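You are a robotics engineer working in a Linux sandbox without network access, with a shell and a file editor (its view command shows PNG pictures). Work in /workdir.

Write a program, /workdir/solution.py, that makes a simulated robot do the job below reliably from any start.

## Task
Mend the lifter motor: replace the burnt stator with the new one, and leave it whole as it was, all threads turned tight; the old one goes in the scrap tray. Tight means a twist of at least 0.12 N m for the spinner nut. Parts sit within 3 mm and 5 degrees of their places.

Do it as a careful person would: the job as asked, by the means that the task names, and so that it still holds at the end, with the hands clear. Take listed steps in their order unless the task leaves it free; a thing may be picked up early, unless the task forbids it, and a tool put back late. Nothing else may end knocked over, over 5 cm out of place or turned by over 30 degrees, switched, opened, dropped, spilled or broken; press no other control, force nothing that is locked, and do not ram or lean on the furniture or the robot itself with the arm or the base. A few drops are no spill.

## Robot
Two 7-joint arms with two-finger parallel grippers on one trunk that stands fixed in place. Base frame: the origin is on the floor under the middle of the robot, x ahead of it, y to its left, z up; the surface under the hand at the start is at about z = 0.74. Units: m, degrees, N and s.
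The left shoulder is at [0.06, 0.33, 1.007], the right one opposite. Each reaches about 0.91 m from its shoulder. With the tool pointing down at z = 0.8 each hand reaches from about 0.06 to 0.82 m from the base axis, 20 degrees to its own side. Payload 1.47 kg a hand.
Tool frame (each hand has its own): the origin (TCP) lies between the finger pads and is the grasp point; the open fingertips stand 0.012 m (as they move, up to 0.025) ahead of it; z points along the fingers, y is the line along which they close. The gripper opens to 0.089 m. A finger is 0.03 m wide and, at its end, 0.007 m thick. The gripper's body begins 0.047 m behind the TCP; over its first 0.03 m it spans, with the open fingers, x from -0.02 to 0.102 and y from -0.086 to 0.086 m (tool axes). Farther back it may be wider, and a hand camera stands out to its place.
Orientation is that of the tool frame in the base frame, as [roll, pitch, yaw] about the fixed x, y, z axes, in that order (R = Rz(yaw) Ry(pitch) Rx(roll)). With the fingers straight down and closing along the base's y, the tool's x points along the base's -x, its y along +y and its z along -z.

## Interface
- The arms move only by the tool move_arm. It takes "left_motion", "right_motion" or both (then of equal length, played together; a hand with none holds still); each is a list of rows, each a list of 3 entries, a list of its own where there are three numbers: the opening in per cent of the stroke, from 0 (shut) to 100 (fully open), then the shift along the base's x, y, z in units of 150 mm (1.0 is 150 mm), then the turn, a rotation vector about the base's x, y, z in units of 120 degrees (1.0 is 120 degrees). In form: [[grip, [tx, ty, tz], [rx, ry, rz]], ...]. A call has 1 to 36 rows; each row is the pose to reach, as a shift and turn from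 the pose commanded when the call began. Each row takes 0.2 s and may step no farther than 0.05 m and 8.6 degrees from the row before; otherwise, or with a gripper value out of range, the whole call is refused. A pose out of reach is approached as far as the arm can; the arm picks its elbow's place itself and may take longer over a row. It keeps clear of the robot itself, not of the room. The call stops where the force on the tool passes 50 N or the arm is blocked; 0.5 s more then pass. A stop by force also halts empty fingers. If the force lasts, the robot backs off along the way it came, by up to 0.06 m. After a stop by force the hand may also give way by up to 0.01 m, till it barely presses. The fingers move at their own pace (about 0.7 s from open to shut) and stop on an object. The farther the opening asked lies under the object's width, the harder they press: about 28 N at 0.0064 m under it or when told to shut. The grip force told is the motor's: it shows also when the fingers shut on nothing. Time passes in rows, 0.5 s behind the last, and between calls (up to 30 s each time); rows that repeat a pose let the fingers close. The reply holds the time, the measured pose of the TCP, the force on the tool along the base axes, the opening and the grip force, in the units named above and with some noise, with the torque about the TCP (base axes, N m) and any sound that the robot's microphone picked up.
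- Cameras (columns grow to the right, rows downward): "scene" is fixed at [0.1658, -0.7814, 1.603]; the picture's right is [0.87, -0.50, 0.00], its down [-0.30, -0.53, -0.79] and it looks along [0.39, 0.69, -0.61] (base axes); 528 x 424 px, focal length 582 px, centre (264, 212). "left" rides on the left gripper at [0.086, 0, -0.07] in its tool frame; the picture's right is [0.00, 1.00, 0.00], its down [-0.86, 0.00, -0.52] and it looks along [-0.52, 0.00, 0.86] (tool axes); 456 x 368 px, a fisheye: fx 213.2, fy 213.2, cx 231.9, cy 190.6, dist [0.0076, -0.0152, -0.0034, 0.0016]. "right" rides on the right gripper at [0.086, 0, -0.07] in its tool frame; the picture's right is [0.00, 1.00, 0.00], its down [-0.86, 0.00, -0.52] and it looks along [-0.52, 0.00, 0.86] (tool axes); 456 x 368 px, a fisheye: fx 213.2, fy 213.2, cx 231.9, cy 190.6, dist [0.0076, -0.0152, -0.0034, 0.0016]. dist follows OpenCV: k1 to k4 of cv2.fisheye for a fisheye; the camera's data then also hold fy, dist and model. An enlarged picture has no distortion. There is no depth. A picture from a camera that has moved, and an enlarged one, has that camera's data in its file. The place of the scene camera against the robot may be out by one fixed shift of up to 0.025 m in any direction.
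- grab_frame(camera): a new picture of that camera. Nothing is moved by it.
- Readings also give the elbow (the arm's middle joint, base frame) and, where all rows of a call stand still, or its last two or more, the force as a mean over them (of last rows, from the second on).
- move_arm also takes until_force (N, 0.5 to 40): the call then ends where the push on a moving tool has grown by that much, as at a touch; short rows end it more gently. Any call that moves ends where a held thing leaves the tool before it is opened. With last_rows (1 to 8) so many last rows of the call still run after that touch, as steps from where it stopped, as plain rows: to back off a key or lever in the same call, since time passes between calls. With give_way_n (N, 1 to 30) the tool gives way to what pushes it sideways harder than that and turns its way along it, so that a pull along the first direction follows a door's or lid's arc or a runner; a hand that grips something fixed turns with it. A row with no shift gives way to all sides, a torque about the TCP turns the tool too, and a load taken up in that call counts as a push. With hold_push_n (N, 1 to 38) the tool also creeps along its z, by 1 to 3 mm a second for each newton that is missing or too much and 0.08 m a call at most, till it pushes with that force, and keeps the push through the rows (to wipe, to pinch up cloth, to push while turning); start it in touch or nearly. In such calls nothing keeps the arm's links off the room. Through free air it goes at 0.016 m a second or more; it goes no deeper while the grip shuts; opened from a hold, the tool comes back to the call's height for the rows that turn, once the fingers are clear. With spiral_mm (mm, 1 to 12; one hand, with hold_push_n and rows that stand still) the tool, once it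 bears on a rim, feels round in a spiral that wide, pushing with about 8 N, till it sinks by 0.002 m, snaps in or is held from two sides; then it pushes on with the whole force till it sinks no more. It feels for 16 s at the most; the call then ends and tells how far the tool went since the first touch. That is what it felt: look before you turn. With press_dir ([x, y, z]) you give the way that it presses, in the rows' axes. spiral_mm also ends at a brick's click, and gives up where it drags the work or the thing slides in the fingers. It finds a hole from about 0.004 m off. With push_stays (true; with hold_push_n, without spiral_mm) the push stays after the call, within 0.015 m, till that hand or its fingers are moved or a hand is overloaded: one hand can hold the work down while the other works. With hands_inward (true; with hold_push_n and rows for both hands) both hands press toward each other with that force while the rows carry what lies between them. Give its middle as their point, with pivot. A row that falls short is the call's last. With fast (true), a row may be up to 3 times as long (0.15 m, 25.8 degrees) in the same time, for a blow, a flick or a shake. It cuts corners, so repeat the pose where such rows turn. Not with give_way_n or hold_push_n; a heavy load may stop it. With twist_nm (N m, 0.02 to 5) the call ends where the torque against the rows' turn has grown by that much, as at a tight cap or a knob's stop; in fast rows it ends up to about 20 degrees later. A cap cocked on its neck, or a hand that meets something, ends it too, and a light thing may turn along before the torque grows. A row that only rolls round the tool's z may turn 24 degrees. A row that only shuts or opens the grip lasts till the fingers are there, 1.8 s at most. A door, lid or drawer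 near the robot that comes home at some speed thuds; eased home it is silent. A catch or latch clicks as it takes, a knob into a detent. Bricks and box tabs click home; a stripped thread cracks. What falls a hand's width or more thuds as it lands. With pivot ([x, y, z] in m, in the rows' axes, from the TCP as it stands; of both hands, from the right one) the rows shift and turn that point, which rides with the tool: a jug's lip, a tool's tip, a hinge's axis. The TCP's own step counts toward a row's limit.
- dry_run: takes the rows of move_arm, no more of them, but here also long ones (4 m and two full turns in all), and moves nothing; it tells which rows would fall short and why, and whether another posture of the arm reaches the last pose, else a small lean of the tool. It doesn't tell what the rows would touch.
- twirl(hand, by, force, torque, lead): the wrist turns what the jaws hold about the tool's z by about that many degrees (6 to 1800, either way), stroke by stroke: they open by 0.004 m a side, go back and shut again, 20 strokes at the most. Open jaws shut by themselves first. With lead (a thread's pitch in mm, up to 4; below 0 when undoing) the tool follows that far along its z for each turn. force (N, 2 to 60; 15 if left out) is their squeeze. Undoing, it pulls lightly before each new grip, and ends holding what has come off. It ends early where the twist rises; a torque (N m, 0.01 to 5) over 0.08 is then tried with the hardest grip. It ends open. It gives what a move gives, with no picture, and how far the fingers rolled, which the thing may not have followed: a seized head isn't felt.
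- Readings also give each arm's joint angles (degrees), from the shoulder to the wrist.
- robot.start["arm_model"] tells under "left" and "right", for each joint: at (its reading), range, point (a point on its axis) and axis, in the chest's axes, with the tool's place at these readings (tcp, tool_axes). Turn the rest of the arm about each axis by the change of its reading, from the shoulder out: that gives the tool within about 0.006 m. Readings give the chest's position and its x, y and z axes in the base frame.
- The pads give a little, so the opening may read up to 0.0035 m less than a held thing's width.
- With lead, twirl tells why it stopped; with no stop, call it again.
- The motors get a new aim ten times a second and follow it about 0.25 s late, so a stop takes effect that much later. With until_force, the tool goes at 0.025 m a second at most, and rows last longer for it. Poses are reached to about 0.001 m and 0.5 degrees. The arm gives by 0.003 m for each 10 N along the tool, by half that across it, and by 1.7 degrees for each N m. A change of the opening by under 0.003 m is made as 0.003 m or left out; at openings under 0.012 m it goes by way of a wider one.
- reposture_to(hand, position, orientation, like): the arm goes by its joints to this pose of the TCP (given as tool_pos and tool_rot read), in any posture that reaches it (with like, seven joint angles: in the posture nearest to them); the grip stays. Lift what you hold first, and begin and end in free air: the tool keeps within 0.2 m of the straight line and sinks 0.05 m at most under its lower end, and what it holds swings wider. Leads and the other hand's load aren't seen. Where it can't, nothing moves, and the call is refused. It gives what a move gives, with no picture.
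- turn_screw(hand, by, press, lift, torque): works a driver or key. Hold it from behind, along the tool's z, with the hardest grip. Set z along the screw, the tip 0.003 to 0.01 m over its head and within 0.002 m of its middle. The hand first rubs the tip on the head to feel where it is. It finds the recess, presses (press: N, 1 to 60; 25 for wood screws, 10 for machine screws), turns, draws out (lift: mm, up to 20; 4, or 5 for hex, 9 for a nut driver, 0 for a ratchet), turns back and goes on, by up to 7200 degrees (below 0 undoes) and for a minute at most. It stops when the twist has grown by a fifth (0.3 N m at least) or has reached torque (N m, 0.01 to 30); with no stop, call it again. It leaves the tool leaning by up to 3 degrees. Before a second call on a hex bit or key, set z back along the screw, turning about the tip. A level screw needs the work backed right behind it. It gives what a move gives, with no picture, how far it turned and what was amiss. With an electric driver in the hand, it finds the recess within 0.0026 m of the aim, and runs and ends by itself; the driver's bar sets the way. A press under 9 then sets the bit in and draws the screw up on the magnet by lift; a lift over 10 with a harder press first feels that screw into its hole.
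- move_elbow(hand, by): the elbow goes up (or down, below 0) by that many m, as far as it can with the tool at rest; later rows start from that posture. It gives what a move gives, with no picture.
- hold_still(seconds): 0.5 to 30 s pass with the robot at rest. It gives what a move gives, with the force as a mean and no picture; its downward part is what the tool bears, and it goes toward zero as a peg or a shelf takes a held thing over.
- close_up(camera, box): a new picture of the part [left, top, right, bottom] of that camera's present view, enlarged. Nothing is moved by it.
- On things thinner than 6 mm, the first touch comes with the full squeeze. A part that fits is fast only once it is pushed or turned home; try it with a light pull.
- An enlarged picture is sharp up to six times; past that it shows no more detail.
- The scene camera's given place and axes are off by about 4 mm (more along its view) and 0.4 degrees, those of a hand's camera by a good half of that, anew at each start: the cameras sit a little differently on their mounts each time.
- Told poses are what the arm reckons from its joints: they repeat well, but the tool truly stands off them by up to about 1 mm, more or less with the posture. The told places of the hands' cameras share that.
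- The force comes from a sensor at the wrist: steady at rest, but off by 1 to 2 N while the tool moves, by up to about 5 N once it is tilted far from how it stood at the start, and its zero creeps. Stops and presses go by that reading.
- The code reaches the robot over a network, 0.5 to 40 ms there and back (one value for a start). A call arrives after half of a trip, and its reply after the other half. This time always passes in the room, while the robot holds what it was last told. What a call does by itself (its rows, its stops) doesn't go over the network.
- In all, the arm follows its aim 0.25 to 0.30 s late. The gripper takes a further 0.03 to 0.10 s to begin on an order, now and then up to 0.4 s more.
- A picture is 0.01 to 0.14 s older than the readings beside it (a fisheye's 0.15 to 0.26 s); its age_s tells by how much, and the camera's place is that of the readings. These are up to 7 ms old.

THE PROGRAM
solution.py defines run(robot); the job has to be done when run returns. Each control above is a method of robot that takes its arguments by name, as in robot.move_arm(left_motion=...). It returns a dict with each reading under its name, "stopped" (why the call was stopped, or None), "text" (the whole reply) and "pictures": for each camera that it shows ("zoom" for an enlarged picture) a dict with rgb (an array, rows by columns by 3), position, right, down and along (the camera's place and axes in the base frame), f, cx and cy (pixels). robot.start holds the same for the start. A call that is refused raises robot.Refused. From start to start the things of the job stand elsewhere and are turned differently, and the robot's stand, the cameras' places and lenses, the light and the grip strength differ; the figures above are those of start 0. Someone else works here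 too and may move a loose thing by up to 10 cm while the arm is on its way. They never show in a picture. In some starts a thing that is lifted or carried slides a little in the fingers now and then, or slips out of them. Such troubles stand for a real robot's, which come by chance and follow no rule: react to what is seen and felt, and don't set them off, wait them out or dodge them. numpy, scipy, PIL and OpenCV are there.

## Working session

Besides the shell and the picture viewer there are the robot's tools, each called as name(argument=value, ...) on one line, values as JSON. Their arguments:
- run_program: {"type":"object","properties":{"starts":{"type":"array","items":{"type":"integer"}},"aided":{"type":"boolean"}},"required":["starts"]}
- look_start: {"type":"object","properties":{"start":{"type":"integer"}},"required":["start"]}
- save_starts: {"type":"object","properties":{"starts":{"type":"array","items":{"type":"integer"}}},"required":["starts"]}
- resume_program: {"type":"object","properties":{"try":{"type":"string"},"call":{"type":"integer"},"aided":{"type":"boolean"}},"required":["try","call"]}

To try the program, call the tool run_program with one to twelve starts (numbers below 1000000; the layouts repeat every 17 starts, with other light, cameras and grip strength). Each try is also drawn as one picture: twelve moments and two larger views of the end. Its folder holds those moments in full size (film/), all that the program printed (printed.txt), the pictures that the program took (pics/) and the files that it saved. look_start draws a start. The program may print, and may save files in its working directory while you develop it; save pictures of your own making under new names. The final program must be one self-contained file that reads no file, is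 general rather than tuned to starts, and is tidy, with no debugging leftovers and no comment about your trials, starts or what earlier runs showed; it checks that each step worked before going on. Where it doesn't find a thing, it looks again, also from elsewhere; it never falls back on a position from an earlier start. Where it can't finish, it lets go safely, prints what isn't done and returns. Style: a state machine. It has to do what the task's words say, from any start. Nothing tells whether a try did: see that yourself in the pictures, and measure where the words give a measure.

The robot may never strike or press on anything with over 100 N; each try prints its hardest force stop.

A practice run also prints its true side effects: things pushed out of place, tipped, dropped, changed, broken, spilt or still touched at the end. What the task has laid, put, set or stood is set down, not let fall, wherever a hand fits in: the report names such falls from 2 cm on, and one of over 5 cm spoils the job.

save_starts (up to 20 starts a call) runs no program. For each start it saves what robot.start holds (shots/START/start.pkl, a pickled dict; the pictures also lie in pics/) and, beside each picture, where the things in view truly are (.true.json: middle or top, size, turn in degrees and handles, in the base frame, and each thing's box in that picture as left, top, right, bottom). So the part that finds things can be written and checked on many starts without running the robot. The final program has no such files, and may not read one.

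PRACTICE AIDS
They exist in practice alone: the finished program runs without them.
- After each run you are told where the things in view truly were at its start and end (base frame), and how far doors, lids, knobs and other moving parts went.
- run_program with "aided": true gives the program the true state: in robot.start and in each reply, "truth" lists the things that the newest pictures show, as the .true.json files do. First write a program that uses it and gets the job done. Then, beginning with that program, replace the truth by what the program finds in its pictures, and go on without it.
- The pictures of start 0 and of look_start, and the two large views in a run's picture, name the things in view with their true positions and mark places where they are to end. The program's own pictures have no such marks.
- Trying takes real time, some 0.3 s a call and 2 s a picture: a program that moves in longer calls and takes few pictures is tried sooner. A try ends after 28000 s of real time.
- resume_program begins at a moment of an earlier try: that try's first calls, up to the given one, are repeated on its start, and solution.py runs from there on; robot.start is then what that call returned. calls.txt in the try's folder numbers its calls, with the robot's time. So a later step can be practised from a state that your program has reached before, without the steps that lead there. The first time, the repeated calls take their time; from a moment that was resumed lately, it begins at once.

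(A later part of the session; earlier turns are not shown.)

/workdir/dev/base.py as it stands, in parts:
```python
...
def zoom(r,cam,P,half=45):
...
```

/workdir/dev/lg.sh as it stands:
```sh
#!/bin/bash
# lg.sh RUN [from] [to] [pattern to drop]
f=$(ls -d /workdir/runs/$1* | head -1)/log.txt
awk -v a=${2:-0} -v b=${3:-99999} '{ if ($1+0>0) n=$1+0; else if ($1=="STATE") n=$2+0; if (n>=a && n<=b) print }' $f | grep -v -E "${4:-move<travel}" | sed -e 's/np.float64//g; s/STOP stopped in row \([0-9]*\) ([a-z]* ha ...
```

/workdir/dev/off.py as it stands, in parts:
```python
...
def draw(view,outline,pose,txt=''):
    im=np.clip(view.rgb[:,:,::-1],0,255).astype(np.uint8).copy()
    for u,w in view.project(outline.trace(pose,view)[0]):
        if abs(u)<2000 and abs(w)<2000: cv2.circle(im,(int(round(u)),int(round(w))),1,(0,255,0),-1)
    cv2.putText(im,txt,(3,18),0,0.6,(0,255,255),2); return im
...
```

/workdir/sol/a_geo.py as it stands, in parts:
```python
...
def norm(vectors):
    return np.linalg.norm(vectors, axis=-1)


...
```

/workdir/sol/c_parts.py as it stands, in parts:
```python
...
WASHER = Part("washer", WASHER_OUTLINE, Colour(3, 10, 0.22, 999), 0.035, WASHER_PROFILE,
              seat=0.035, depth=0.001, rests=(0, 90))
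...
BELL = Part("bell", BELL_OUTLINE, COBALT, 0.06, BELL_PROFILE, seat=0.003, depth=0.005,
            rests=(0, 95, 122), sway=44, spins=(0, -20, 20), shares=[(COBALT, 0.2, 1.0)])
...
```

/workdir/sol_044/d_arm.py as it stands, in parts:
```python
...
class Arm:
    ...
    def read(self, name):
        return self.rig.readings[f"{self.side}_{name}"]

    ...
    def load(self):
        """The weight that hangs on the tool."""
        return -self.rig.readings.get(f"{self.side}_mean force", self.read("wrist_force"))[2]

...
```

run_program(starts=[400,401,402,403,404,405,406,407,408,409,410,411])

```text
start 400: the program ran to its end; ended at 860 s after 284 calls; force stops 0; side effects: none; picture: runs/049_start400/film.png
truly, at the start (base frame, m): new stator middle [0.689, -0.152, 0.747], turned 95.0 degrees; lifter propeller middle [0.64, 0.08, 0.808], turned -90.0 degrees; propeller washer middle [0.64, 0.08, 0.816], turned -90.0 degrees; motor bell middle [0.64, 0.08, 0.804], turned -90.0 degrees; spinner nut middle [0.64, 0.08, 0.832], turned -90.0 degrees; scrap tray top [0.728, 0.124, 0.758], turned 179.0 degrees; motor boom middle [0.64, 0.146, 0.774], turned -90.0 degrees; motor repair board middle [0.64, 0.08, 0.755], turned -90.0 degrees; orange crew t-shirt middle [0.399, -0.5, 0.77], its own corners (two of the hem, then the upper outer ends) [[0.321, -0.479, 0.742], [0.387, -0.529, 0.745], [0.386, -0.586, 0.741], [0.343, -0.411, 0.741]], the middle of its top edge [0.497, -0.525, 0.749], 18% lying open
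truly, at the end (base frame, m): new stator middle [0.64, 0.081, 0.785], turned 34.0 degrees; lifter propeller middle [0.641, 0.081, 0.808], turned -89.0 degrees; propeller washer middle [0.64, 0.081, 0.816], turned -97.0 degrees; motor bell middle [0.64, 0.081, 0.804], turned -90.0 degrees; spinner nut middle [0.64, 0.081, 0.832], turned -74.0 degrees; burnt stator middle [0.728, 0.123, 0.765], turned -166.0 degrees; scrap tray top [0.728, 0.124, 0.758], turned 179.0 degrees; orange crew t-shirt middle [0.399, -0.5, 0.77], its own corners (two of the hem, then the upper outer ends) [[0.321, -0.479, 0.742], [0.387, -0.529, 0.745], [0.386, -0.586, 0.741], [0.343, -0.411, 0.741]], the middle of its top edge [0.497, -0.525, 0.749], 18% lying open; motor boom middle [0.64, 0.146, 0.774], turned -90.0 degrees; motor repair board middle [0.64, 0.08, 0.755], turned -90.0 degrees; scrap tray middle [0.728, 0.124, 0.766], turned 179.0 degrees; video plug middle [0.453, 0.708, 0.746], turned 90.0 degrees
The motor is mended, and the burnt stator lies in the scrap tray.

start 401: the program ran to its end; ended at 1086 s after 520 calls; force stops 0; side effects: none; picture: runs/049_start401/film.png
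truly, at the start (base frame, m): new stator middle [0.664, -0.051, 0.761], turned 103.0 degrees; lifter propeller middle [0.69, 0.08, 0.808], turned -90.0 degrees; propeller washer middle [0.69, 0.08, 0.816], turned -90.0 degrees; motor bell middle [0.69, 0.08, 0.804], turned -90.0 degrees; spinner nut middle [0.69, 0.08, 0.832], turned -90.0 degrees; scrap tray top [0.781, 0.115, 0.758], turned -143.0 degrees; motor boom middle [0.69, 0.146, 0.774], turned -90.0 degrees; motor repair board middle [0.69, 0.08, 0.755], turned -90.0 degrees; scrap tray middle [0.781, 0.115, 0.766], turned -143.0 degrees; orange crew t-shirt middle [0.449, -0.5, 0.77], its own corners (two of the hem, then the upper outer ends) [[0.371, -0.479, 0.742], [0.437, -0.529, 0.745], [0.436, -0.586, 0.741], [0.393, -0.411, 0.741]], the middle of its top edge [0.547, -0.525, 0.749], 18% lying open
truly, at the end (base frame, m): new stator middle [0.691, 0.08, 0.785], turned 120.0 degrees; lifter propeller middle [0.691, 0.081, 0.808], turned -91.0 degrees; propeller washer middle [0.691, 0.08, 0.816], turned -172.0 degrees; motor bell middle [0.69, 0.08, 0.804], turned -89.0 degrees; spinner nut middle [0.69, 0.08, 0.832], turned -43.0 degrees; burnt stator middle [0.782, 0.115, 0.765], turned -112.0 degrees; scrap tray top [0.782, 0.115, 0.758], turned -143.0 degrees; orange crew t-shirt middle [0.449, -0.5, 0.77], its own corners (two of the hem, then the upper outer ends) [[0.371, -0.479, 0.742], [0.437, -0.529, 0.745], [0.436, -0.586, 0.741], [0.393, -0.411, 0.741]], the middle of its top edge [0.547, -0.525, 0.749], 18% lying open; motor boom middle [0.69, 0.146, 0.774], turned -90.0 degrees; motor repair board middle [0.69, 0.08, 0.755], turned -90.0 degrees; video plug middle [0.503,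 0.708, 0.746], turned 90.0 degrees
Setback while trying to push the washer into the open: no hand has room to push it.
The motor is mended, and the burnt stator lies in the scrap tray.

start 402: the program ran to its end; ended at 791 s after 294 calls; force stops 0; side effects: none; picture: runs/049_start402/film.png
truly, at the start (base frame, m): new stator middle [0.715, 0.163, 0.761], turned -23.0 degrees; lifter propeller middle [0.64, 0.18, 0.808], turned -90.0 degrees; propeller washer middle [0.64, 0.18, 0.816], turned -90.0 degrees; motor bell middle [0.64, 0.18, 0.804], turned -90.0 degrees; spinner nut middle [0.64, 0.18, 0.832], turned -90.0 degrees; scrap tray top [0.677, -0.037, 0.756], turned 179.0 degrees; scrap tray middle [0.677, -0.04, 0.763], turned 179.0 degrees; motor repair board middle [0.64, 0.18, 0.755], turned -90.0 degrees; orange crew t-shirt middle [0.398, -0.4, 0.77], its own corners (two of the hem, then the upper outer ends) [[0.321, -0.379, 0.742], [0.387, -0.429, 0.745], [0.386, -0.486, 0.741], [0.343, -0.311, 0.741]], the middle of its top edge [0.497, -0.425, 0.749], 18% lying open
truly, at the end (base frame, m): lifter propeller middle [0.641, 0.181, 0.808], turned -90.0 degrees; motor bell middle [0.64, 0.18, 0.804], turned 150.0 degrees; spinner nut middle [0.64, 0.18, 0.832], turned 9.0 degrees; burnt stator middle [0.676, -0.057, 0.757], turned 136.0 degrees; scrap tray top [0.677, -0.04, 0.755], turned 180.0 degrees; orange crew t-shirt middle [0.398, -0.4, 0.77], its own corners (two of the hem, then the upper outer ends) [[0.321, -0.379, 0.742], [0.387, -0.429, 0.745], [0.386, -0.486, 0.741], [0.343, -0.311, 0.741]], the middle of its top edge [0.497, -0.425, 0.749], 18% lying open; motor boom middle [0.64, 0.246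, 0.774], turned -90.0 degrees; motor repair board middle [0.64, 0.18, 0.755], turned -90.0 degrees; scrap tray middle [0.677, -0.043, 0.762], turned 180.0 degrees
Setback while trying to pull off the bell: the bell slipped out of the fingers.
The motor is mended, and the burnt stator lies in the scrap tray.

start 403: the program ran to its end; ended at 766 s after 281 calls; force stops 0; side effects: none; picture: runs/049_start403/film.png
truly, at the start (base frame, m): new stator middle [0.737, 0.085, 0.761], turned 35.0 degrees; lifter propeller middle [0.64, 0.13, 0.808], turned -90.0 degrees; propeller washer middle [0.64, 0.13, 0.816], turned -90.0 degrees; motor bell middle [0.64, 0.13, 0.804], turned -90.0 degrees; spinner nut middle [0.64, 0.13, 0.832], turned -90.0 degrees; scrap tray top [0.644, -0.098, 0.754], turned -176.0 degrees; scrap tray middle [0.644, -0.1, 0.761], turned -176.0 degrees; motor boom middle [0.64, 0.195, 0.774], turned -90.0 degrees; motor repair board middle [0.64, 0.13, 0.755], turned -90.0 degrees; orange crew t-shirt middle [0.398, -0.45, 0.77], its own corners (two of the hem, then the upper outer ends) [[0.321, -0.429, 0.742], [0.387, -0.479, 0.745], [0.386, -0.536, 0.741], [0.343, -0.361, 0.741]], the middle of its top edge [0.497, -0.475, 0.749], 18% lying open
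truly, at the end (base frame, m): new stator middle [0.641, 0.13, 0.785], turned 61.0 degrees; lifter propeller middle [0.641, 0.13, 0.808], turned -89.0 degrees; propeller washer middle [0.641, 0.13, 0.816], turned -84.0 degrees; motor bell middle [0.64, 0.13, 0.804], turned -90.0 degrees; spinner nut middle [0.64, 0.13, 0.832], turned -104.0 degrees; burnt stator middle [0.644, -0.103, 0.759], turned 137.0 degrees; scrap tray top [0.644, -0.1, 0.753], turned -178.0 degrees; orange crew t-shirt middle [0.398, -0.45, 0.77], its own corners (two of the hem, then the upper outer ends) [[0.321, -0.429, 0.742], [0.387, -0.479, 0.745], [0.386, -0.536, 0.741], [0.343, -0.361, 0.741]], the middle of its top edge [0.497, -0.475, 0.749], 18% lying open; motor boom middle [0.64, 0.195, 0.774], turned -90.0 degrees; motor repair board middle [0.64, 0.13, 0.755], turned -90.0 degrees; scrap tray middle [0.644, -0.102, 0.761], turned -178.0 degrees
The motor is mended, and the burnt stator lies in the scrap tray.

start 404: the program ran to its end; ended at 791 s after 299 calls; force stops 0; side effects: none; picture: runs/049_start404/film.png
truly, at the start (base frame, m): new stator middle [0.682, -0.142, 0.755], turned 50.0 degrees; lifter propeller middle [0.69, 0.08, 0.808], turned -90.0 degrees; propeller washer middle [0.69, 0.08, 0.816], turned -90.0 degrees; motor bell middle [0.69, 0.08, 0.804], turned -90.0 degrees; spinner nut middle [0.69, 0.08, 0.832], turned -90.0 degrees; scrap tray top [0.769, -0.013, 0.758], turned 41.0 degrees; motor boom middle [0.69, 0.145, 0.774], turned -90.0 degrees; motor repair board middle [0.69, 0.08, 0.755], turned -90.0 degrees
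truly, at the end (base frame, m): new stator middle [0.691, 0.081, 0.785], turned 96.0 degrees; lifter propeller middle [0.691, 0.08, 0.808], turned -87.0 degrees; propeller washer middle [0.691, 0.081, 0.816], turned -81.0 degrees; motor bell middle [0.691, 0.08, 0.804], turned -90.0 degrees; spinner nut middle [0.691, 0.08, 0.832], turned -88.0 degrees; burnt stator middle [0.771, -0.013, 0.765], turned -109.0 degrees; scrap tray top [0.769, -0.013, 0.758], turned 41.0 degrees; orange crew t-shirt middle [0.448, -0.5, 0.77], its own corners (two of the hem, then the upper outer ends) [[0.371, -0.479, 0.742], [0.437, -0.529, 0.745], [0.436, -0.586, 0.741], [0.393, -0.411, 0.741]], the middle of its top edge [0.547, -0.525, 0.749], 18% lying open; motor boom middle [0.69, 0.146, 0.774], turned -90.0 degrees; motor repair board middle [0.69, 0.08, 0.755], turned -90.0 degrees; video plug middle [0.504, 0.708, 0.746], turned 90.0 degrees
Setback while trying to fit the new stator: the new stator is no longer where it was.
The motor is mended, and the burnt stator lies in the scrap tray.

start 405: the program ran to its end; ended at 854 s after 326 calls; force stops 0; side effects: none; picture: runs/049_start405/film.png
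truly, at the start (base frame, m): new stator middle [0.777, 0.205, 0.761], turned -26.0 degrees; lifter propeller middle [0.69, 0.18, 0.808], turned -90.0 degrees; propeller washer middle [0.69, 0.18, 0.816], turned -90.0 degrees; motor bell middle [0.69, 0.18, 0.804], turned -90.0 degrees; spinner nut middle [0.69, 0.18, 0.832], turned -90.0 degrees; scrap tray top [0.703, 0.013, 0.758], turned 84.0 degrees; scrap tray middle [0.703, 0.013, 0.766], turned 84.0 degrees
truly, at the end (base frame, m): new stator middle [0.69, 0.181, 0.785], turned -30.0 degrees; lifter propeller middle [0.691, 0.181, 0.808], turned -88.0 degrees; motor bell middle [0.69, 0.18, 0.804], turned -89.0 degrees; spinner nut middle [0.69, 0.18, 0.832], turned 18.0 degrees; burnt stator middle [0.704, 0.013, 0.765], turned -36.0 degrees; scrap tray top [0.703, 0.013, 0.758], turned 84.0 degrees; orange crew t-shirt middle [0.448, -0.4, 0.77], its own corners (two of the hem, then the upper outer ends) [[0.371, -0.379, 0.742], [0.437, -0.429, 0.745], [0.436, -0.486, 0.741], [0.393, -0.311, 0.741]], the middle of its top edge [0.547, -0.425, 0.749], 18% lying open; motor boom middle [0.69, 0.246, 0.774], turned -90.0 degrees; motor repair board middle [0.69, 0.18, 0.755], turned -90.0 degrees
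Setback while trying to lay the burnt stator in the scrap tray: the left arm stopped in row 6 (left hand): the held thing left the tool; the commanded pose is now the measured one.
The motor is mended, and the burnt stator lies in the scrap tray.

start 406: the program ran to its end; ended at 764 s after 277 calls; force stops 0; side effects: none; picture: runs/049_start406/film.png
truly, at the start (base frame, m): new stator middle [0.596, -0.008, 0.761], turned -161.0 degrees; lifter propeller middle [0.64, 0.08, 0.808], turned -90.0 degrees; propeller washer middle [0.64, 0.08, 0.816], turned -90.0 degrees; motor bell middle [0.64, 0.08, 0.804], turned -90.0 degrees; spinner nut middle [0.64, 0.08, 0.832], turned -90.0 degrees; scrap tray top [0.598, -0.117, 0.758], turned 8.0 degrees; motor boom middle [0.64, 0.146, 0.774], turned -90.0 degrees; scrap tray middle [0.598, -0.117, 0.766], turned 8.0 degrees; motor repair board middle [0.64, 0.08, 0.755], turned -90.0 degrees
truly, at the end (base frame, m): new stator middle [0.641, 0.081, 0.785], turned -150.0 degrees; lifter propeller middle [0.64, 0.081, 0.808], turned -93.0 degrees; propeller washer middle [0.641, 0.081, 0.816], turned -98.0 degrees; motor bell middle [0.64, 0.08, 0.804], turned -89.0 degrees; spinner nut middle [0.64, 0.08, 0.832], turned -29.0 degrees; burnt stator middle [0.599, -0.116, 0.765], turned -142.0 degrees; scrap tray top [0.598, -0.117, 0.758], turned 8.0 degrees; orange crew t-shirt middle [0.399, -0.5, 0.77], its own corners (two of the hem, then the upper outer ends) [[0.321, -0.479, 0.742], [0.387, -0.529, 0.745], [0.386, -0.586, 0.741], [0.343, -0.411, 0.741]], the middle of its top edge [0.497, -0.525, 0.749], 18% lying open; motor boom middle [0.64, 0.146, 0.774], turned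 -90.0 degrees; scrap tray middle [0.598, -0.117, 0.766], turned 8.0 degrees; motor repair board middle [0.64, 0.08, 0.755], turned -90.0 degrees; video plug middle [0.453, 0.708, 0.746], turned 90.0 degrees
The motor is mended, and the burnt stator lies in the scrap tray.

start 407: the program ran to its end; ended at 768 s after 285 calls; force stops 0; side effects: none; picture: runs/049_start407/film.png
truly, at the start (base frame, m): new stator middle [0.641, 0.005, 0.761], turned -170.0 degrees; lifter propeller middle [0.64, 0.13, 0.808], turned -90.0 degrees; propeller washer middle [0.64, 0.13, 0.816], turned -90.0 degrees; motor bell middle [0.64, 0.13, 0.804], turned -90.0 degrees; spinner nut middle [0.64, 0.13, 0.832], turned -90.0 degrees; scrap tray top [0.734, -0.065, 0.758], turned -19.0 degrees; orange crew t-shirt middle [0.399, -0.45, 0.77], its own corners (two of the hem, then the upper outer ends) [[0.321, -0.429, 0.742], [0.387, -0.479, 0.745], [0.386, -0.536, 0.741], [0.343, -0.361, 0.741]], the middle of its top edge [0.497, -0.475, 0.749], 18% lying open; scrap tray middle [0.734, -0.065, 0.766], turned -19.0 degrees; motor boom middle [0.64, 0.196, 0.774], turned -90.0 degrees; motor repair board middle [0.64, 0.13, 0.755], turned -90.0 degrees
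truly, at the end (base frame, m): new stator middle [0.64, 0.13, 0.785], turned -179.0 degrees; lifter propeller middle [0.64, 0.13, 0.808], turned -89.0 degrees; propeller washer middle [0.64, 0.13, 0.816], turned -83.0 degrees; motor bell middle [0.64, 0.13, 0.804], turned -89.0 degrees; spinner nut middle [0.64, 0.13, 0.832], turned -28.0 degrees; burnt stator middle [0.735, -0.064, 0.765], turned -49.0 degrees; scrap tray top [0.734, -0.065, 0.758], turned -19.0 degrees; orange crew t-shirt middle [0.399, -0.45, 0.77], its own corners (two of the hem, then the upper outer ends) [[0.321, -0.429, 0.742], [0.387, -0.479, 0.745], [0.386, -0.536, 0.741], [0.343, -0.361, 0.741]], the middle of its top edge [0.497, -0.475, 0.749], 18% lying open; motor boom middle [0.64, 0.196, 0.774], turned -90.0 degrees; motor repair board middle [0.64, 0.13, 0.755], turned -90.0 degrees
Setback while trying to fit the spinner nut: it is not seen on its seat.
The motor is mended, and the burnt stator lies in the scrap tray.

start 408: the program ran to its end; ended at 808 s after 292 calls; force stops 0; side effects: none; picture: runs/049_start408/film.png
truly, at the start (base frame, m): new stator middle [0.596, -0.175, 0.761], turned 148.0 degrees; lifter propeller middle [0.64, 0.03, 0.808], turned -90.0 degrees; propeller washer middle [0.64, 0.03, 0.816], turned -90.0 degrees; motor bell middle [0.64, 0.03, 0.804], turned -90.0 degrees; spinner nut middle [0.64, 0.03, 0.832], turned -90.0 degrees; scrap tray top [0.704, -0.086, 0.758], turned 122.0 degrees; motor boom middle [0.64, 0.096, 0.774], turned -90.0 degrees; motor repair board middle [0.64, 0.03, 0.755], turned -90.0 degrees; scrap tray middle [0.704, -0.086, 0.766], turned 122.0 degrees; orange crew t-shirt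 middle [0.399, -0.55, 0.77], its own corners (two of the hem, then the upper outer ends) [[0.321, -0.529, 0.742], [0.387, -0.579, 0.745], [0.386, -0.636, 0.741], [0.343, -0.461, 0.741]], the middle of its top edge [0.497, -0.575, 0.749], 18% lying open
truly, at the end (base frame, m): new stator middle [0.64, 0.03, 0.785], turned -178.0 degrees; lifter propeller middle [0.64, 0.03, 0.808], turned -91.0 degrees; propeller washer middle [0.64, 0.029, 0.816], turned -94.0 degrees; motor bell middle [0.64, 0.03, 0.804], turned -150.0 degrees; spinner nut middle [0.64, 0.03, 0.832], turned -75.0 degrees; burnt stator middle [0.705, -0.085, 0.765], turned -87.0 degrees; scrap tray top [0.704, -0.086, 0.758], turned 122.0 degrees; orange crew t-shirt middle [0.399, -0.55, 0.77], its own corners (two of the hem, then the upper outer ends) [[0.321, -0.529, 0.742], [0.387, -0.579, 0.745], [0.386, -0.636, 0.741], [0.343, -0.461, 0.741]], the middle of its top edge [0.497, -0.575, 0.749], 18% lying open; motor boom middle [0.64, 0.095, 0.774], turned -90.0 degrees; video plug middle [0.453, 0.658, 0.746], turned 90.0 degrees; scrap tray middle [0.704, -0.086, 0.766], turned 122.0 degrees; motor repair board middle [0.64, 0.03, 0.755], turned -90.0 degrees
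Setback while trying to fit the bell: the bell is no longer where it was.
The motor is mended, and the burnt stator lies in the scrap tray.

start 409: the program ran to its end; ended at 1350 s after 471 calls; force stops 0; side effects: none; picture: runs/049_start409/film.png
truly, at the start (base frame, m): new stator middle [0.708, 0.103, 0.761], turned 44.0 degrees; lifter propeller middle [0.74, 0.18, 0.808], turned -90.0 degrees; propeller washer middle [0.74, 0.18, 0.816], turned -90.0 degrees; motor bell middle [0.74, 0.18, 0.804], turned -90.0 degrees; spinner nut middle [0.74, 0.18, 0.832], turned -90.0 degrees; scrap tray top [0.751, -0.054, 0.754], turned -57.0 degrees; orange crew t-shirt middle [0.498, -0.4, 0.77], its own corners (two of the hem, then the upper outer ends) [[0.421, -0.379, 0.742], [0.487, -0.429, 0.745], [0.486, -0.486, 0.741], [0.443, -0.311, 0.741]], the middle of its top edge [0.597, -0.425, 0.749], 18% lying open; scrap tray middle [0.751, -0.056, 0.762], turned -57.0 degrees
truly, at the end (base frame, m): new stator middle [0.741, 0.18, 0.785], turned 32.0 degrees; lifter propeller middle [0.741, 0.18, 0.808], turned -90.0 degrees; propeller washer middle [0.741, 0.18, 0.816], turned -84.0 degrees; motor bell middle [0.74, 0.18, 0.804], turned -91.0 degrees; spinner nut middle [0.74, 0.18, 0.832], turned -16.0 degrees; burnt stator middle [0.752, -0.061, 0.76], turned -88.0 degrees; scrap tray top [0.751, -0.058, 0.753], turned -58.0 degrees; orange crew t-shirt middle [0.498, -0.4, 0.77], its own corners (two of the hem, then the upper outer ends) [[0.421, -0.379, 0.742], [0.487, -0.429, 0.745], [0.486, -0.486, 0.741], [0.443, -0.311, 0.741]], the middle of its top edge [0.597, -0.425, 0.749], 18% lying open; motor boom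 middle [0.74, 0.245, 0.774], turned -90.0 degrees; motor repair board middle [0.741, 0.18, 0.755], turned -90.0 degrees
Setback while trying to inspect the work: the nut stuck fast above its seat.
Setback while trying to fit the spinner nut: the spinner nut is no longer where it was.
The motor is mended, and the burnt stator lies in the scrap tray.

start 410: the program ran to its end; ended at 802 s after 294 calls; force stops 1, the hardest at 50 N; side effects: none; picture: runs/049_start410/film.png
truly, at the start (base frame, m): new stator middle [0.689, -0.028, 0.761], turned -99.0 degrees; lifter propeller middle [0.69, 0.08, 0.808], turned -90.0 degrees; propeller washer middle [0.69, 0.08, 0.816], turned -90.0 degrees; motor bell middle [0.69, 0.08, 0.804], turned -90.0 degrees; spinner nut middle [0.69, 0.08, 0.832], turned -90.0 degrees; scrap tray top [0.784, 0.0, 0.758], turned -147.0 degrees; motor boom middle [0.69, 0.146, 0.774], turned -90.0 degrees; motor repair board middle [0.69, 0.08, 0.755], turned -90.0 degrees; orange crew t-shirt middle [0.449, -0.5, 0.77], its own corners (two of the hem, then the upper outer ends) [[0.371, -0.479, 0.742], [0.437, -0.529, 0.745], [0.436, -0.586, 0.741], [0.393, -0.411, 0.741]], the middle of its top edge [0.547, -0.525, 0.749], 18% lying open
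truly, at the end (base frame, m): lifter propeller middle [0.691, 0.08, 0.808], turned -87.0 degrees; propeller washer middle [0.691, 0.081, 0.816], turned 162.0 degrees; motor bell middle [0.69, 0.081, 0.804], turned -89.0 degrees; spinner nut middle [0.69, 0.081, 0.832], turned 25.0 degrees; burnt stator middle [0.785, 0.0, 0.765], turned -117.0 degrees; scrap tray top [0.784, 0.0, 0.758], turned -147.0 degrees; orange crew t-shirt middle [0.449, -0.5, 0.77], its own corners (two of the hem, then the upper outer ends) [[0.371, -0.479, 0.742], [0.437, -0.529, 0.745], [0.436, -0.586, 0.741], [0.393, -0.411, 0.741]], the middle of its top edge [0.547, -0.525, 0.749], 18% lying open; motor boom middle [0.69, 0.146, 0.774], turned -90.0 degrees; motor repair board middle [0.69, 0.08, 0.755], turned -90.0 degrees; video plug middle [0.503, 0.708, 0.746], turned 90.0 degrees
Setback while trying to fit the washer: the washer is no longer where it was.
The motor is mended, and the burnt stator lies in the scrap tray.

start 411: the program ran to its end; ended at 834 s after 277 calls; force stops 0; side effects: none; picture: runs/049_start411/film.png
truly, at the start (base frame, m): new stator middle [0.682, -0.035, 0.761], turned -144.0 degrees; lifter propeller middle [0.69, 0.08, 0.808], turned -90.0 degrees; propeller washer middle [0.69, 0.08, 0.816], turned -90.0 degrees; motor bell middle [0.69, 0.08, 0.804], turned -90.0 degrees; spinner nut middle [0.69, 0.08, 0.832], turned -90.0 degrees; scrap tray top [0.773, -0.114, 0.758], turned 12.0 degrees; motor boom middle [0.69, 0.146, 0.774], turned -90.0 degrees; motor repair board middle [0.69, 0.08, 0.755], turned -90.0 degrees; orange crew t-shirt middle [0.449, -0.5, 0.77], its own corners (two of the hem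, then the upper outer ends) [[0.371, -0.479, 0.742], [0.437, -0.529, 0.745], [0.436, -0.586, 0.741], [0.393, -0.411, 0.741]], the middle of its top edge [0.547, -0.525, 0.749], 18% lying open
truly, at the end (base frame, m): new stator middle [0.69, 0.08, 0.785], turned -152.0 degrees; lifter propeller middle [0.69, 0.08, 0.808], turned -89.0 degrees; propeller washer middle [0.69, 0.08, 0.816], turned -79.0 degrees; motor bell middle [0.69, 0.08, 0.804], turned -89.0 degrees; spinner nut middle [0.69, 0.08, 0.832], turned -73.0 degrees; burnt stator middle [0.774, -0.113, 0.765], turned -33.0 degrees; scrap tray top [0.773, -0.114, 0.758], turned 12.0 degrees; orange crew t-shirt middle [0.449, -0.5, 0.77], its own corners (two of the hem, then the upper outer ends) [[0.371, -0.479, 0.742], [0.437, -0.529, 0.745], [0.436, -0.586, 0.741], [0.393, -0.411, 0.741]], the middle of its top edge [0.547, -0.525, 0.749], 18% lying open; motor boom middle [0.69, 0.146, 0.774], turned -90.0 degrees; motor repair board middle [0.69, 0.08, 0.755], turned -90.0 degrees; video plug middle [0.503, 0.708, 0.746], turned 90.0 degrees
The motor is mended, and the burnt stator lies in the scrap tray.
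```

```bash
cd /workdir && W=330 dev/lg.sh 049_start410 0 9999 XXX | grep -B8 -A6 -E "STOP.*(50|force)" | grep -vE "FIT|PLAN" | cut -c1-330 | tail -40
```

```text
 101 feel<pull_off<_run_code L 13 [0.69, 0.1641, 0.7951] [150.1, 0.1, 0.2] J7 -18.9 E1.18 F [-0.5, -0.4, 0.3] g 0.0 {'uf': 4} TOUCH10
 102 pull_off<_run_code<_run_module_as_main L 4 [0.6906, 0.1645, 0.7947] [149.9, -0.2, 0.2] J7 -19.2 E1.17 F [-5.81, 1.95, 12.48] g 0.0 
 103 move<travel<reach R 16 [0.6826, 0.075, 0.8696] [-180.0, -45.1, 30.3] J7 -0.5 E1.20 F [0.55, 0.84, 2.0] g 0.052 
 105 move<reach<pull_off R 4 [0.6825, 0.0771, 0.8699] [-180.0, -45.1, 30.3] J7 -0.3 E1.19 F [0.1, 0.47, 1.92] g 0.052 
 106 feel<reach<pull_off R 26 [0.6825, 0.0771, 0.8126] [-179.9, -45.1, 30.3] J7 -0.2 E1.16 F [0.15, 0.58, 1.93] g 0.052 {'uf': 4} 
 107 grip<grasp<pull_off R 4 [0.6822, 0.0771, 0.813] [-180.0, -45.1, 30.3] J7 -0.2 E1.16 F [-0.99, -0.82, 1.99] g 0.042 
 108 feel<pull_off<_run_code R 21 [0.6851, 0.0811, 0.8249] [-179.8, -46.1, 30.3] J7 -0.2 E1.17 F [-1.0, 0.4, 7.0] g 0.042 {'uf': 35} STOP stopped in row 9 (left hand): the force on the tool passed its limit at 50 N (the readings are from after the stop); the commanded pose is now the measured one ['heard: pop', 'stops so far: 1,
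 109 feel<lift<pull_off R 6 [0.6836, 0.0774, 0.8228] [180.0, -45.1, 30.3] J7 -0.2 E1.17 F [0.07, 0.5, 1.36] g 0.042 {'uf': 8} ['stops so far: 1, the hardest at 50 N']
 110 move<lift<pull_off R 9 [0.6851, 0.0813, 0.8696] [-179.9, -45.6, 30.6] J7 -0.4 E1.19 F [0.2, 0.5, 1.33] g 0.042 ['stops so far: 1, the hardest at 50 N']
 111 move<pull_off<_run_code L 5 [0.6916, 0.2008, 0.855] [149.9, -0.3, 0.3] J7 -18.0 E1.20 F [-0.51, -0.77, -0.41] g 0.0 ['stops so far: 1, the hardest at 50 N']
 112 move<travel<travel L 11 [0.4802, 0.3592, 0.9997] [-179.9, -14.9, 0.1] J7 0.1 E1.30 F [-0.87, -0.22, -0.35] g 0.0 ['stops so far: 1, the hardest at 50 N']
 113 move<travel<set_down R 8 [0.5927, 0.225, 0.8374] [179.8, -45.0, 45.6] J7 -1.2 E1.16 F [0.0, 0.87, 1.16] g 0.042 ['stops so far: 1, the hardest at 50 N']
 114 feel<lower<set_down R 11 [0.5931, 0.2256, 0.808] [179.8, -45.1, 45.6] J7 -1.2 E1.14 F [0.11, 0.5, 1.14] g 0.042 {'uf': 6} ['stops so far: 1, the hardest at 50 N']
 HOLD bell True 0.80*/0.80 0.80*/0.85 shift [0.1 0. 0.1] turn 0.0 
 116 feel<set_down<park R 25 [0.5937, 0.2257, 0.7867] [179.8, -45.1, 45.6] J7 -1.1 E1.13 F [0.3, 0.5, 2.2] g 0.042 {'uf': 3} STOP stopped in row 18 (right hand): the force on the tool change ['stops so far: 1, the hardest at 50 N']
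 117 grip<release<set_down R 4 [0.5937, 0.2257, 0.7868] [179.8, -45.1, 45.6] J7 -1.1 E1.13 F [0.19, 0.5, 1.68] g 0.052 ['stops so far: 1, the hardest at 50 N']
 118 move<set_down<park R 5 [0.5932, 0.2256, 0.8436] [179.8, -45.0, 45.6] J7 -1.0 E1.16 F [0.1, 0.44, 1.69] g 0.052 ['stops so far: 1, the hardest at 50 N']
 state 118 REVIEW burnt stator t 371.1
 119 move<travel<travel R 19 [0.48, -0.3601, 0.9997] [-180.0, -15.1, 0.0] J7 12.8 E1.29 F [-0.13, 0.18, 0.81] g 0.052 ['stops so far: 1, the hardest at 50 N']
 120 move<travel<hover L 10 [0.5679, 0.1299, 0.9834] [179.9, -24.9, -21.3] J7 0.2 E1.30 F [-0.13, -0.87, -0.33] g 0.0887 ['stops so far: 1, the hardest at 50 N']
STATE 121 SCRAP burnt stator t 377.9
--
 277 twirl<tighten<_run_code L 0 [0.6903, 0.0805, 0.8484] [-180.0, 0.0, 165.0] J7 -160.9 E1.14 F [-0.5, -0.77, -0.34] g 0.0307 {'by': 1080, 'force': 30, 'lead': 1.0, 'torque': 0.2} ['stops so far: 1, the hardest at 50 N', 'fingers rolled: 1080.0', 'strokes: 7']
 278 move<travel<reach L 5 [0.6899, 0.0801, 0.8916] [-180.0, 0.0, 165.0] J7 -161.8 E1.15 F [-0.53, -0.47, -0.41] g 0.0307 ['stops so far: 1, the hardest at 50 N']
 279 move<travel<reach L 15 [0.6907, 0.0809, 0.8916] [-179.9, 0.1, -100.8] J7 -72.9 E1.16 F [-0.67, -0.33, -0.31] g 0.0307 ['stops so far: 1, the hardest at 50 N']
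 280 move<travel<reach L 14 [0.6903, 0.0808, 0.8913] [-179.7, 0.1, -14.9] J7 8.1 E1.17 F [-0.31, -0.43, -0.57] g 0.0307 ['stops so far: 1, the hardest at 50 N']
 282 SEAT spinner nut True mounted 0.96 rise 1.3 yaw 105.0 true None
 283 feel<reach<tighten L 21 [0.6906, 0.0807, 0.8486] [-179.7, 0.1, -14.9] J7 8.2 E1.16 F [-0.19, -0.44, -0.65] g 0.0307 {'uf': 4} ['stops so far: 1, the hardest at 50 N']
 284 twirl<tighten<_run_code L 0 [0.6901, 0.0804, 0.8479] [-179.7, -0.1, -25.3] J7 -1.8 E1.16 F [-0.29, -0.41, -0.42] g 0.0295 {'by': 1080, 'force': 30, 'lead': 1.0, 'torque': 0.2} STOP the twist at the wrist rose to the torque asked for ['stops so far: 1, the hardest at 50 N', 'fingers rolled: 364.0', 'strokes: 5']
 state 284 REVIEW spinner nut t 786.2
 285 move<travel<hover L 5 [0.6904, 0.0808, 0.8886] [-179.6, -0.2, -25.3] J7 -2.0 E1.17 F [-0.14, -0.15, -0.26] g 0.0885 ['stops so far: 1, the hardest at 50 N']
 286 move<travel<hover L 8 [0.5684, 0.1295, 0.9831] [179.9, -24.8, -21.3] J7 0.1 E1.30 F [-0.6, -0.52, -0.18] g 0.0885 ['stops so far: 1, the hardest at 50 N']
STATE 287 INSPECT spinner nut t 789.9
 288 move<travel<approach_motor L 8 [0.6901, 0.0811, 0.8883] [-179.7, 0.0, -21.4] J7 2.0 E1.17 F [0.1, -0.29, -0.17] g 0.0885 ['stops so far: 1, the hardest at 50 N']
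```

```bash
cd /workdir && for r in 401 409 407; do W=150 dev/lg.sh 049_start$r | grep -E "STATE|PRINT|FOUND|SEAT spinner" | tail -n +9 | grep -vE "FIT (new|bell|prop)|SNAP|PULL|SCRAP"; echo; done
```

```text
STATE 70 LIFT_OFF washer t 252.7
 FOUND washer [0.6009 0.2005 0.7568] tilt 0 0.87/0.87/1.00*/1.00 was [-1. -0. -2.] 
STATE 94 LIFT_OFF propeller t 296.7
 FOUND new stator [ 0.664 -0.0511 0.7523] tilt 0 0.74/0.74/0.89*/0.90 was [ 0. 0. -0.] 
 FOUND washer [0.601 0.2 0.7542] tilt 0 1.00*/1.00*/1.00/1.00 was [-0. 0. 3.] 
 FOUND propeller [0.6912 0.2697 0.754 ] tilt 0 0.86*/0.86* was [-0. 0. 0.] 
 FOUND washer [0.6013 0.2 0.7536] tilt 0 0.95*/0.95*/1.00/1.00 was [-0. -0. 1.] 
 FOUND propeller [0.6917 0.2699 0.7534] tilt 0 0.87*/0.87* was [-0. -0. 1.] 
 FOUND new stator [ 0.6642 -0.0508 0.7523] tilt 0 0.84/0.84/0.90*/0.92 was [-0. -0. -0.] 
 FOUND washer [0.6011 0.2 0.7536] tilt 0 1.00*/1.00*/1.00/1.00 was [0. 0. 0.] 
 FOUND washer [0.6012 0.2001 0.7542] tilt 0 1.00*/1.00*/1.00/1.00 was [-0. -0. -1.] 
 FOUND propeller [0.6916 0.2699 0.7541] tilt 0 0.71*/0.71* was None 
 FOUND washer [0.7959 0.083 0.7683] tilt 95 0.29*/0.29*/0.26/0.32 was [-195. 117. -14.] 
 FOUND propeller [0.6915 0.2697 0.7538] tilt 0 0.82*/0.82* was [0. 0. 0.] 
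 FOUND propeller [0.6916 0.2695 0.755 ] tilt 0 0.61*/0.61* was [-0. 0. -1.] 
STATE 444 SHOVE washer t 824.6
PRINT Setback while trying to push the washer into the open: no hand has room to push it.
 FOUND washer [0.6017 0.2 0.7539] tilt 0 0.99*/0.99*/1.00/1.00 was None 
STATE 457 FIT washer t 840.7
STATE 476 FIT spinner nut t 875.9
 495 SEAT spinner nut True mounted 0.97 rise 4.3 yaw 105.0 true None
STATE 497 TIGHTEN spinner nut t 955.0
 500 SEAT spinner nut True mounted 0.97 rise 4.5 yaw 105.0 true None
 508 SEAT spinner nut True mounted 0.97 rise 1.3 yaw 105.0 true None
STATE 514 INSPECT spinner nut t 1078.9
 517 SEAT spinner nut True mounted 0.96 rise 0.5 yaw 105.0 true None
PRINT The motor is mended, and the burnt stator lies in the scrap tray.

STATE 78 LIFT_OFF propeller t 276.7
 FOUND propeller [0.6316 0.279 0.7521] tilt 0 0.88*/0.88* was [-1. 0. 0.] 
 FOUND propeller [0.6314 0.2791 0.7534] tilt 0 0.91*/0.91* was [ 0. -0. -1.] 
 FOUND propeller [0.6317 0.2789 0.7531] tilt 0 0.86*/0.86* was [-0. 0. 0.] 
 FOUND propeller [0.632 0.2791 0.7523] tilt 0 0.88*/0.88* was [-0. -0. 1.] 
 FOUND propeller [0.6318 0.2787 0.7525] tilt 0 0.89*/0.89* was [ 0. 0. -0.] 
 FOUND propeller [0.6318 0.279 0.7527] tilt 0 0.89*/0.89* was [ 0. -0. -0.] 
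STATE 320 FIT washer t 671.3
STATE 340 FIT spinner nut t 704.7
 359 SEAT spinner nut True mounted 0.96 rise 4.3 yaw 120.0 true None
STATE 361 TIGHTEN spinner nut t 782.7
 364 SEAT spinner nut True mounted 0.91 rise 4.9 yaw 120.0 true None
 372 SEAT spinner nut True mounted 0.93 rise 2.3 yaw 120.0 true None
STATE 378 INSPECT spinner nut t 906.7
 381 SEAT spinner nut True mounted 0.90 rise 1.8 yaw 120.0 true None
 384 SEAT spinner nut True mounted 0.91 rise 1.0 yaw 120.0 true None
 392 SEAT spinner nut True mounted 0.95 rise 3.9 yaw 120.0 true None
 399 SEAT spinner nut True mounted 0.92 rise 5.3 yaw 120.0 true None
PRINT Setback while trying to inspect the work: the nut stuck fast above its seat.
STATE 413 FIT spinner nut t 1115.7
PRINT Setback while trying to fit the spinner nut: the spinner nut is no longer where it was.
 423 SEAT spinner nut False not 0.15 rise -1.5 yaw 120.0 true None
 FOUND spinner nut [0.6423 0.1524 0.7517] tilt 0 1.00*/1.00*/1.00/1.00 was None 
STATE 427 FIT spinner nut t 1134.6
 446 SEAT spinner nut True mounted 0.93 rise 4.6 yaw 105.0 true None
STATE 448 TIGHTEN spinner nut t 1216.3
 451 SEAT spinner nut True mounted 0.93 rise 4.3 yaw 105.0 true None
 459 SEAT spinner nut True mounted 0.96 rise 2.1 yaw 105.0 true None
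STATE 464 INSPECT spinner nut t 1338.3
 467 SEAT spinner nut True mounted 0.93 rise 1.5 yaw 105.0 true None
PRINT The motor is mended, and the burnt stator lies in the scrap tray.

STATE 80 LIFT_OFF propeller t 281.0
STATE 218 FIT washer t 530.5
STATE 238 FIT spinner nut t 563.3
 255 SEAT spinner nut False not 0.40 rise 3.0 yaw 120.0 true None
PRINT Setback while trying to fit the spinner nut: it is not seen on its seat.
 260 SEAT spinner nut True mounted 0.93 rise 3.9 yaw 120.0 true None
 FOUND spinner nut [0.6403 0.129 0.8236] tilt 0 0.69*/0.70 0.69*/0.70 was None 
STATE 260 TIGHTEN spinner nut t 637.9
 264 SEAT spinner nut True mounted 0.97 rise 3.8 yaw 120.0 true None
 272 SEAT spinner nut True mounted 0.97 rise 1.0 yaw 120.0 true None
STATE 278 INSPECT spinner nut t 757.0
 281 SEAT spinner nut True mounted 0.98 rise 0.0 yaw 120.0 true None
PRINT The motor is mended, and the burnt stator lies in the scrap tray.
```

```bash
cd /workdir && for r in runs/038* runs/049*; do grep -A8 "INSPECT" $r/log.txt | grep -m1 "SEAT spinner" | awk '{printf "%s/%s ",$7,$9}'; done; echo; python - <<'EOF'
exec(open("/workdir/dev/t_base.py").read())
def over(run,lo):
    d='runs/'+run; calls=[int(l.split()[0]) for l in open(d+'/calls.txt') if 'close_up' in l]
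    for n,f in zip(calls,sorted(glob.glob(d+'/pics/*zoom.png'))):
        if n>lo and json.load(open(f[:-3]+'json'))['position'][2]>1.0: return cv2.resize(cv2.imread(f),(480,480))
ims=[over('049_start401',84),over('049_start401',150),over('049_start409',150)]
F=[f for f in load('049_start409') if f['name']=='bell' and 376<f['n']<384]
ims+=[cv2.resize(draw(f['view'],BELL.outline,f['P'],'%d %.2f'%(f['n'],f['sup'])),(480,480)) for f in F[:2]]
F=[f for f in load('049_start401') if f['name']=='washer' and norm(f['P'].pos[:2]-[0.7959,0.083])<.01]
ims+=[cv2.resize(draw(f['view'],WASHER.outline,f['P'],'%d %.2f'%(f['n'],f['sup'])),(480,480)) for f in sorted(F,key=lambda f:-f['sup'])[:1]]
cv2.imwrite('m.png',np.vstack([np.hstack(ims[:3]),np.hstack(ims[3:])]))
EOF
W=150 dev/lg.sh 049_start409 | grep -E "FIT measure_motor" | awk '{print $1,$4,$5,$6,$7,$8,$9}' | tr '\n' ';'
```

```text
0.97/0.3 0.93/0.0 0.99/0.0 0.88/0.9 0.98/0.4 0.98/0.3 0.96/1.5 0.95/0.3 0.99/0.8 0.99/0.1 0.98/0.3 0.97/0.4 0.96/0.5 0.97/0.3 0.97/0.2 0.99/0.3 0.91/-0.0 0.97/-0.0 0.98/0.0 0.98/0.1 0.90/1.8 0.93/0.8 0.91/0.0 
19 bell 0.41 [0.7404 0.1794 0.7792] tilt;34 bell 0.41 [0.7405 0.1794 0.7787] tilt;41 bell 0.40 [0.7408 0.1796 0.7789] tilt;48 bell 0.40 [0.7403 0.1788 0.7792] tilt;65 bell 0.48 [0.7395 0.1789 0.7781] tilt;80 bell 0.59 [0.7398 0.1794 0.7792] tilt;115 bell 0.84 [0.7403 0.1785 0.7803] tilt;122 bell 1.00 [0.7397 0.1791 0.7804] tilt;159 burnt stator 0.71 [0.7403 0.1793 0.7772];202 post 1.00 [0.7406 0.1787 0.7763] tilt;238 new stator 0.89 [0.7411 0.1779 0.7766];268 bell 0.85 [0.7408 0.1785 0.7798] tilt;309 bell 0.87 [0.7406 0.179 0.7799] tilt;331 bell 0.58 [0.7414 0.1785 0.7792] tilt;351 bell 0.51 [0.7415 0.1784 0.7795] tilt;363 bell 0.40 [0.7413 0.179 0.7789] tilt;371 bell 0.42 [0.7408 0.1794 0.7786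] tilt;380 bell 0.42 [0.7407 0.1793 0.7779] tilt;383 bell 0.41 [0.7411 0.1794 0.7787] tilt;391 bell 0.42 [0.7407 0.1788 0.7787] tilt;398 bell 0.39 [0.7405 0.1786 0.7787] tilt;438 bell 0.50 [0.7415 0.1796 0.7794] tilt;450 bell 0.43 [0.7408 0.179 0.78 ];458 bell 0.40 [0.7407 0.1791 0.7787] tilt;466 bell 0.42 [0.7409 0.179 0.778 ];
```

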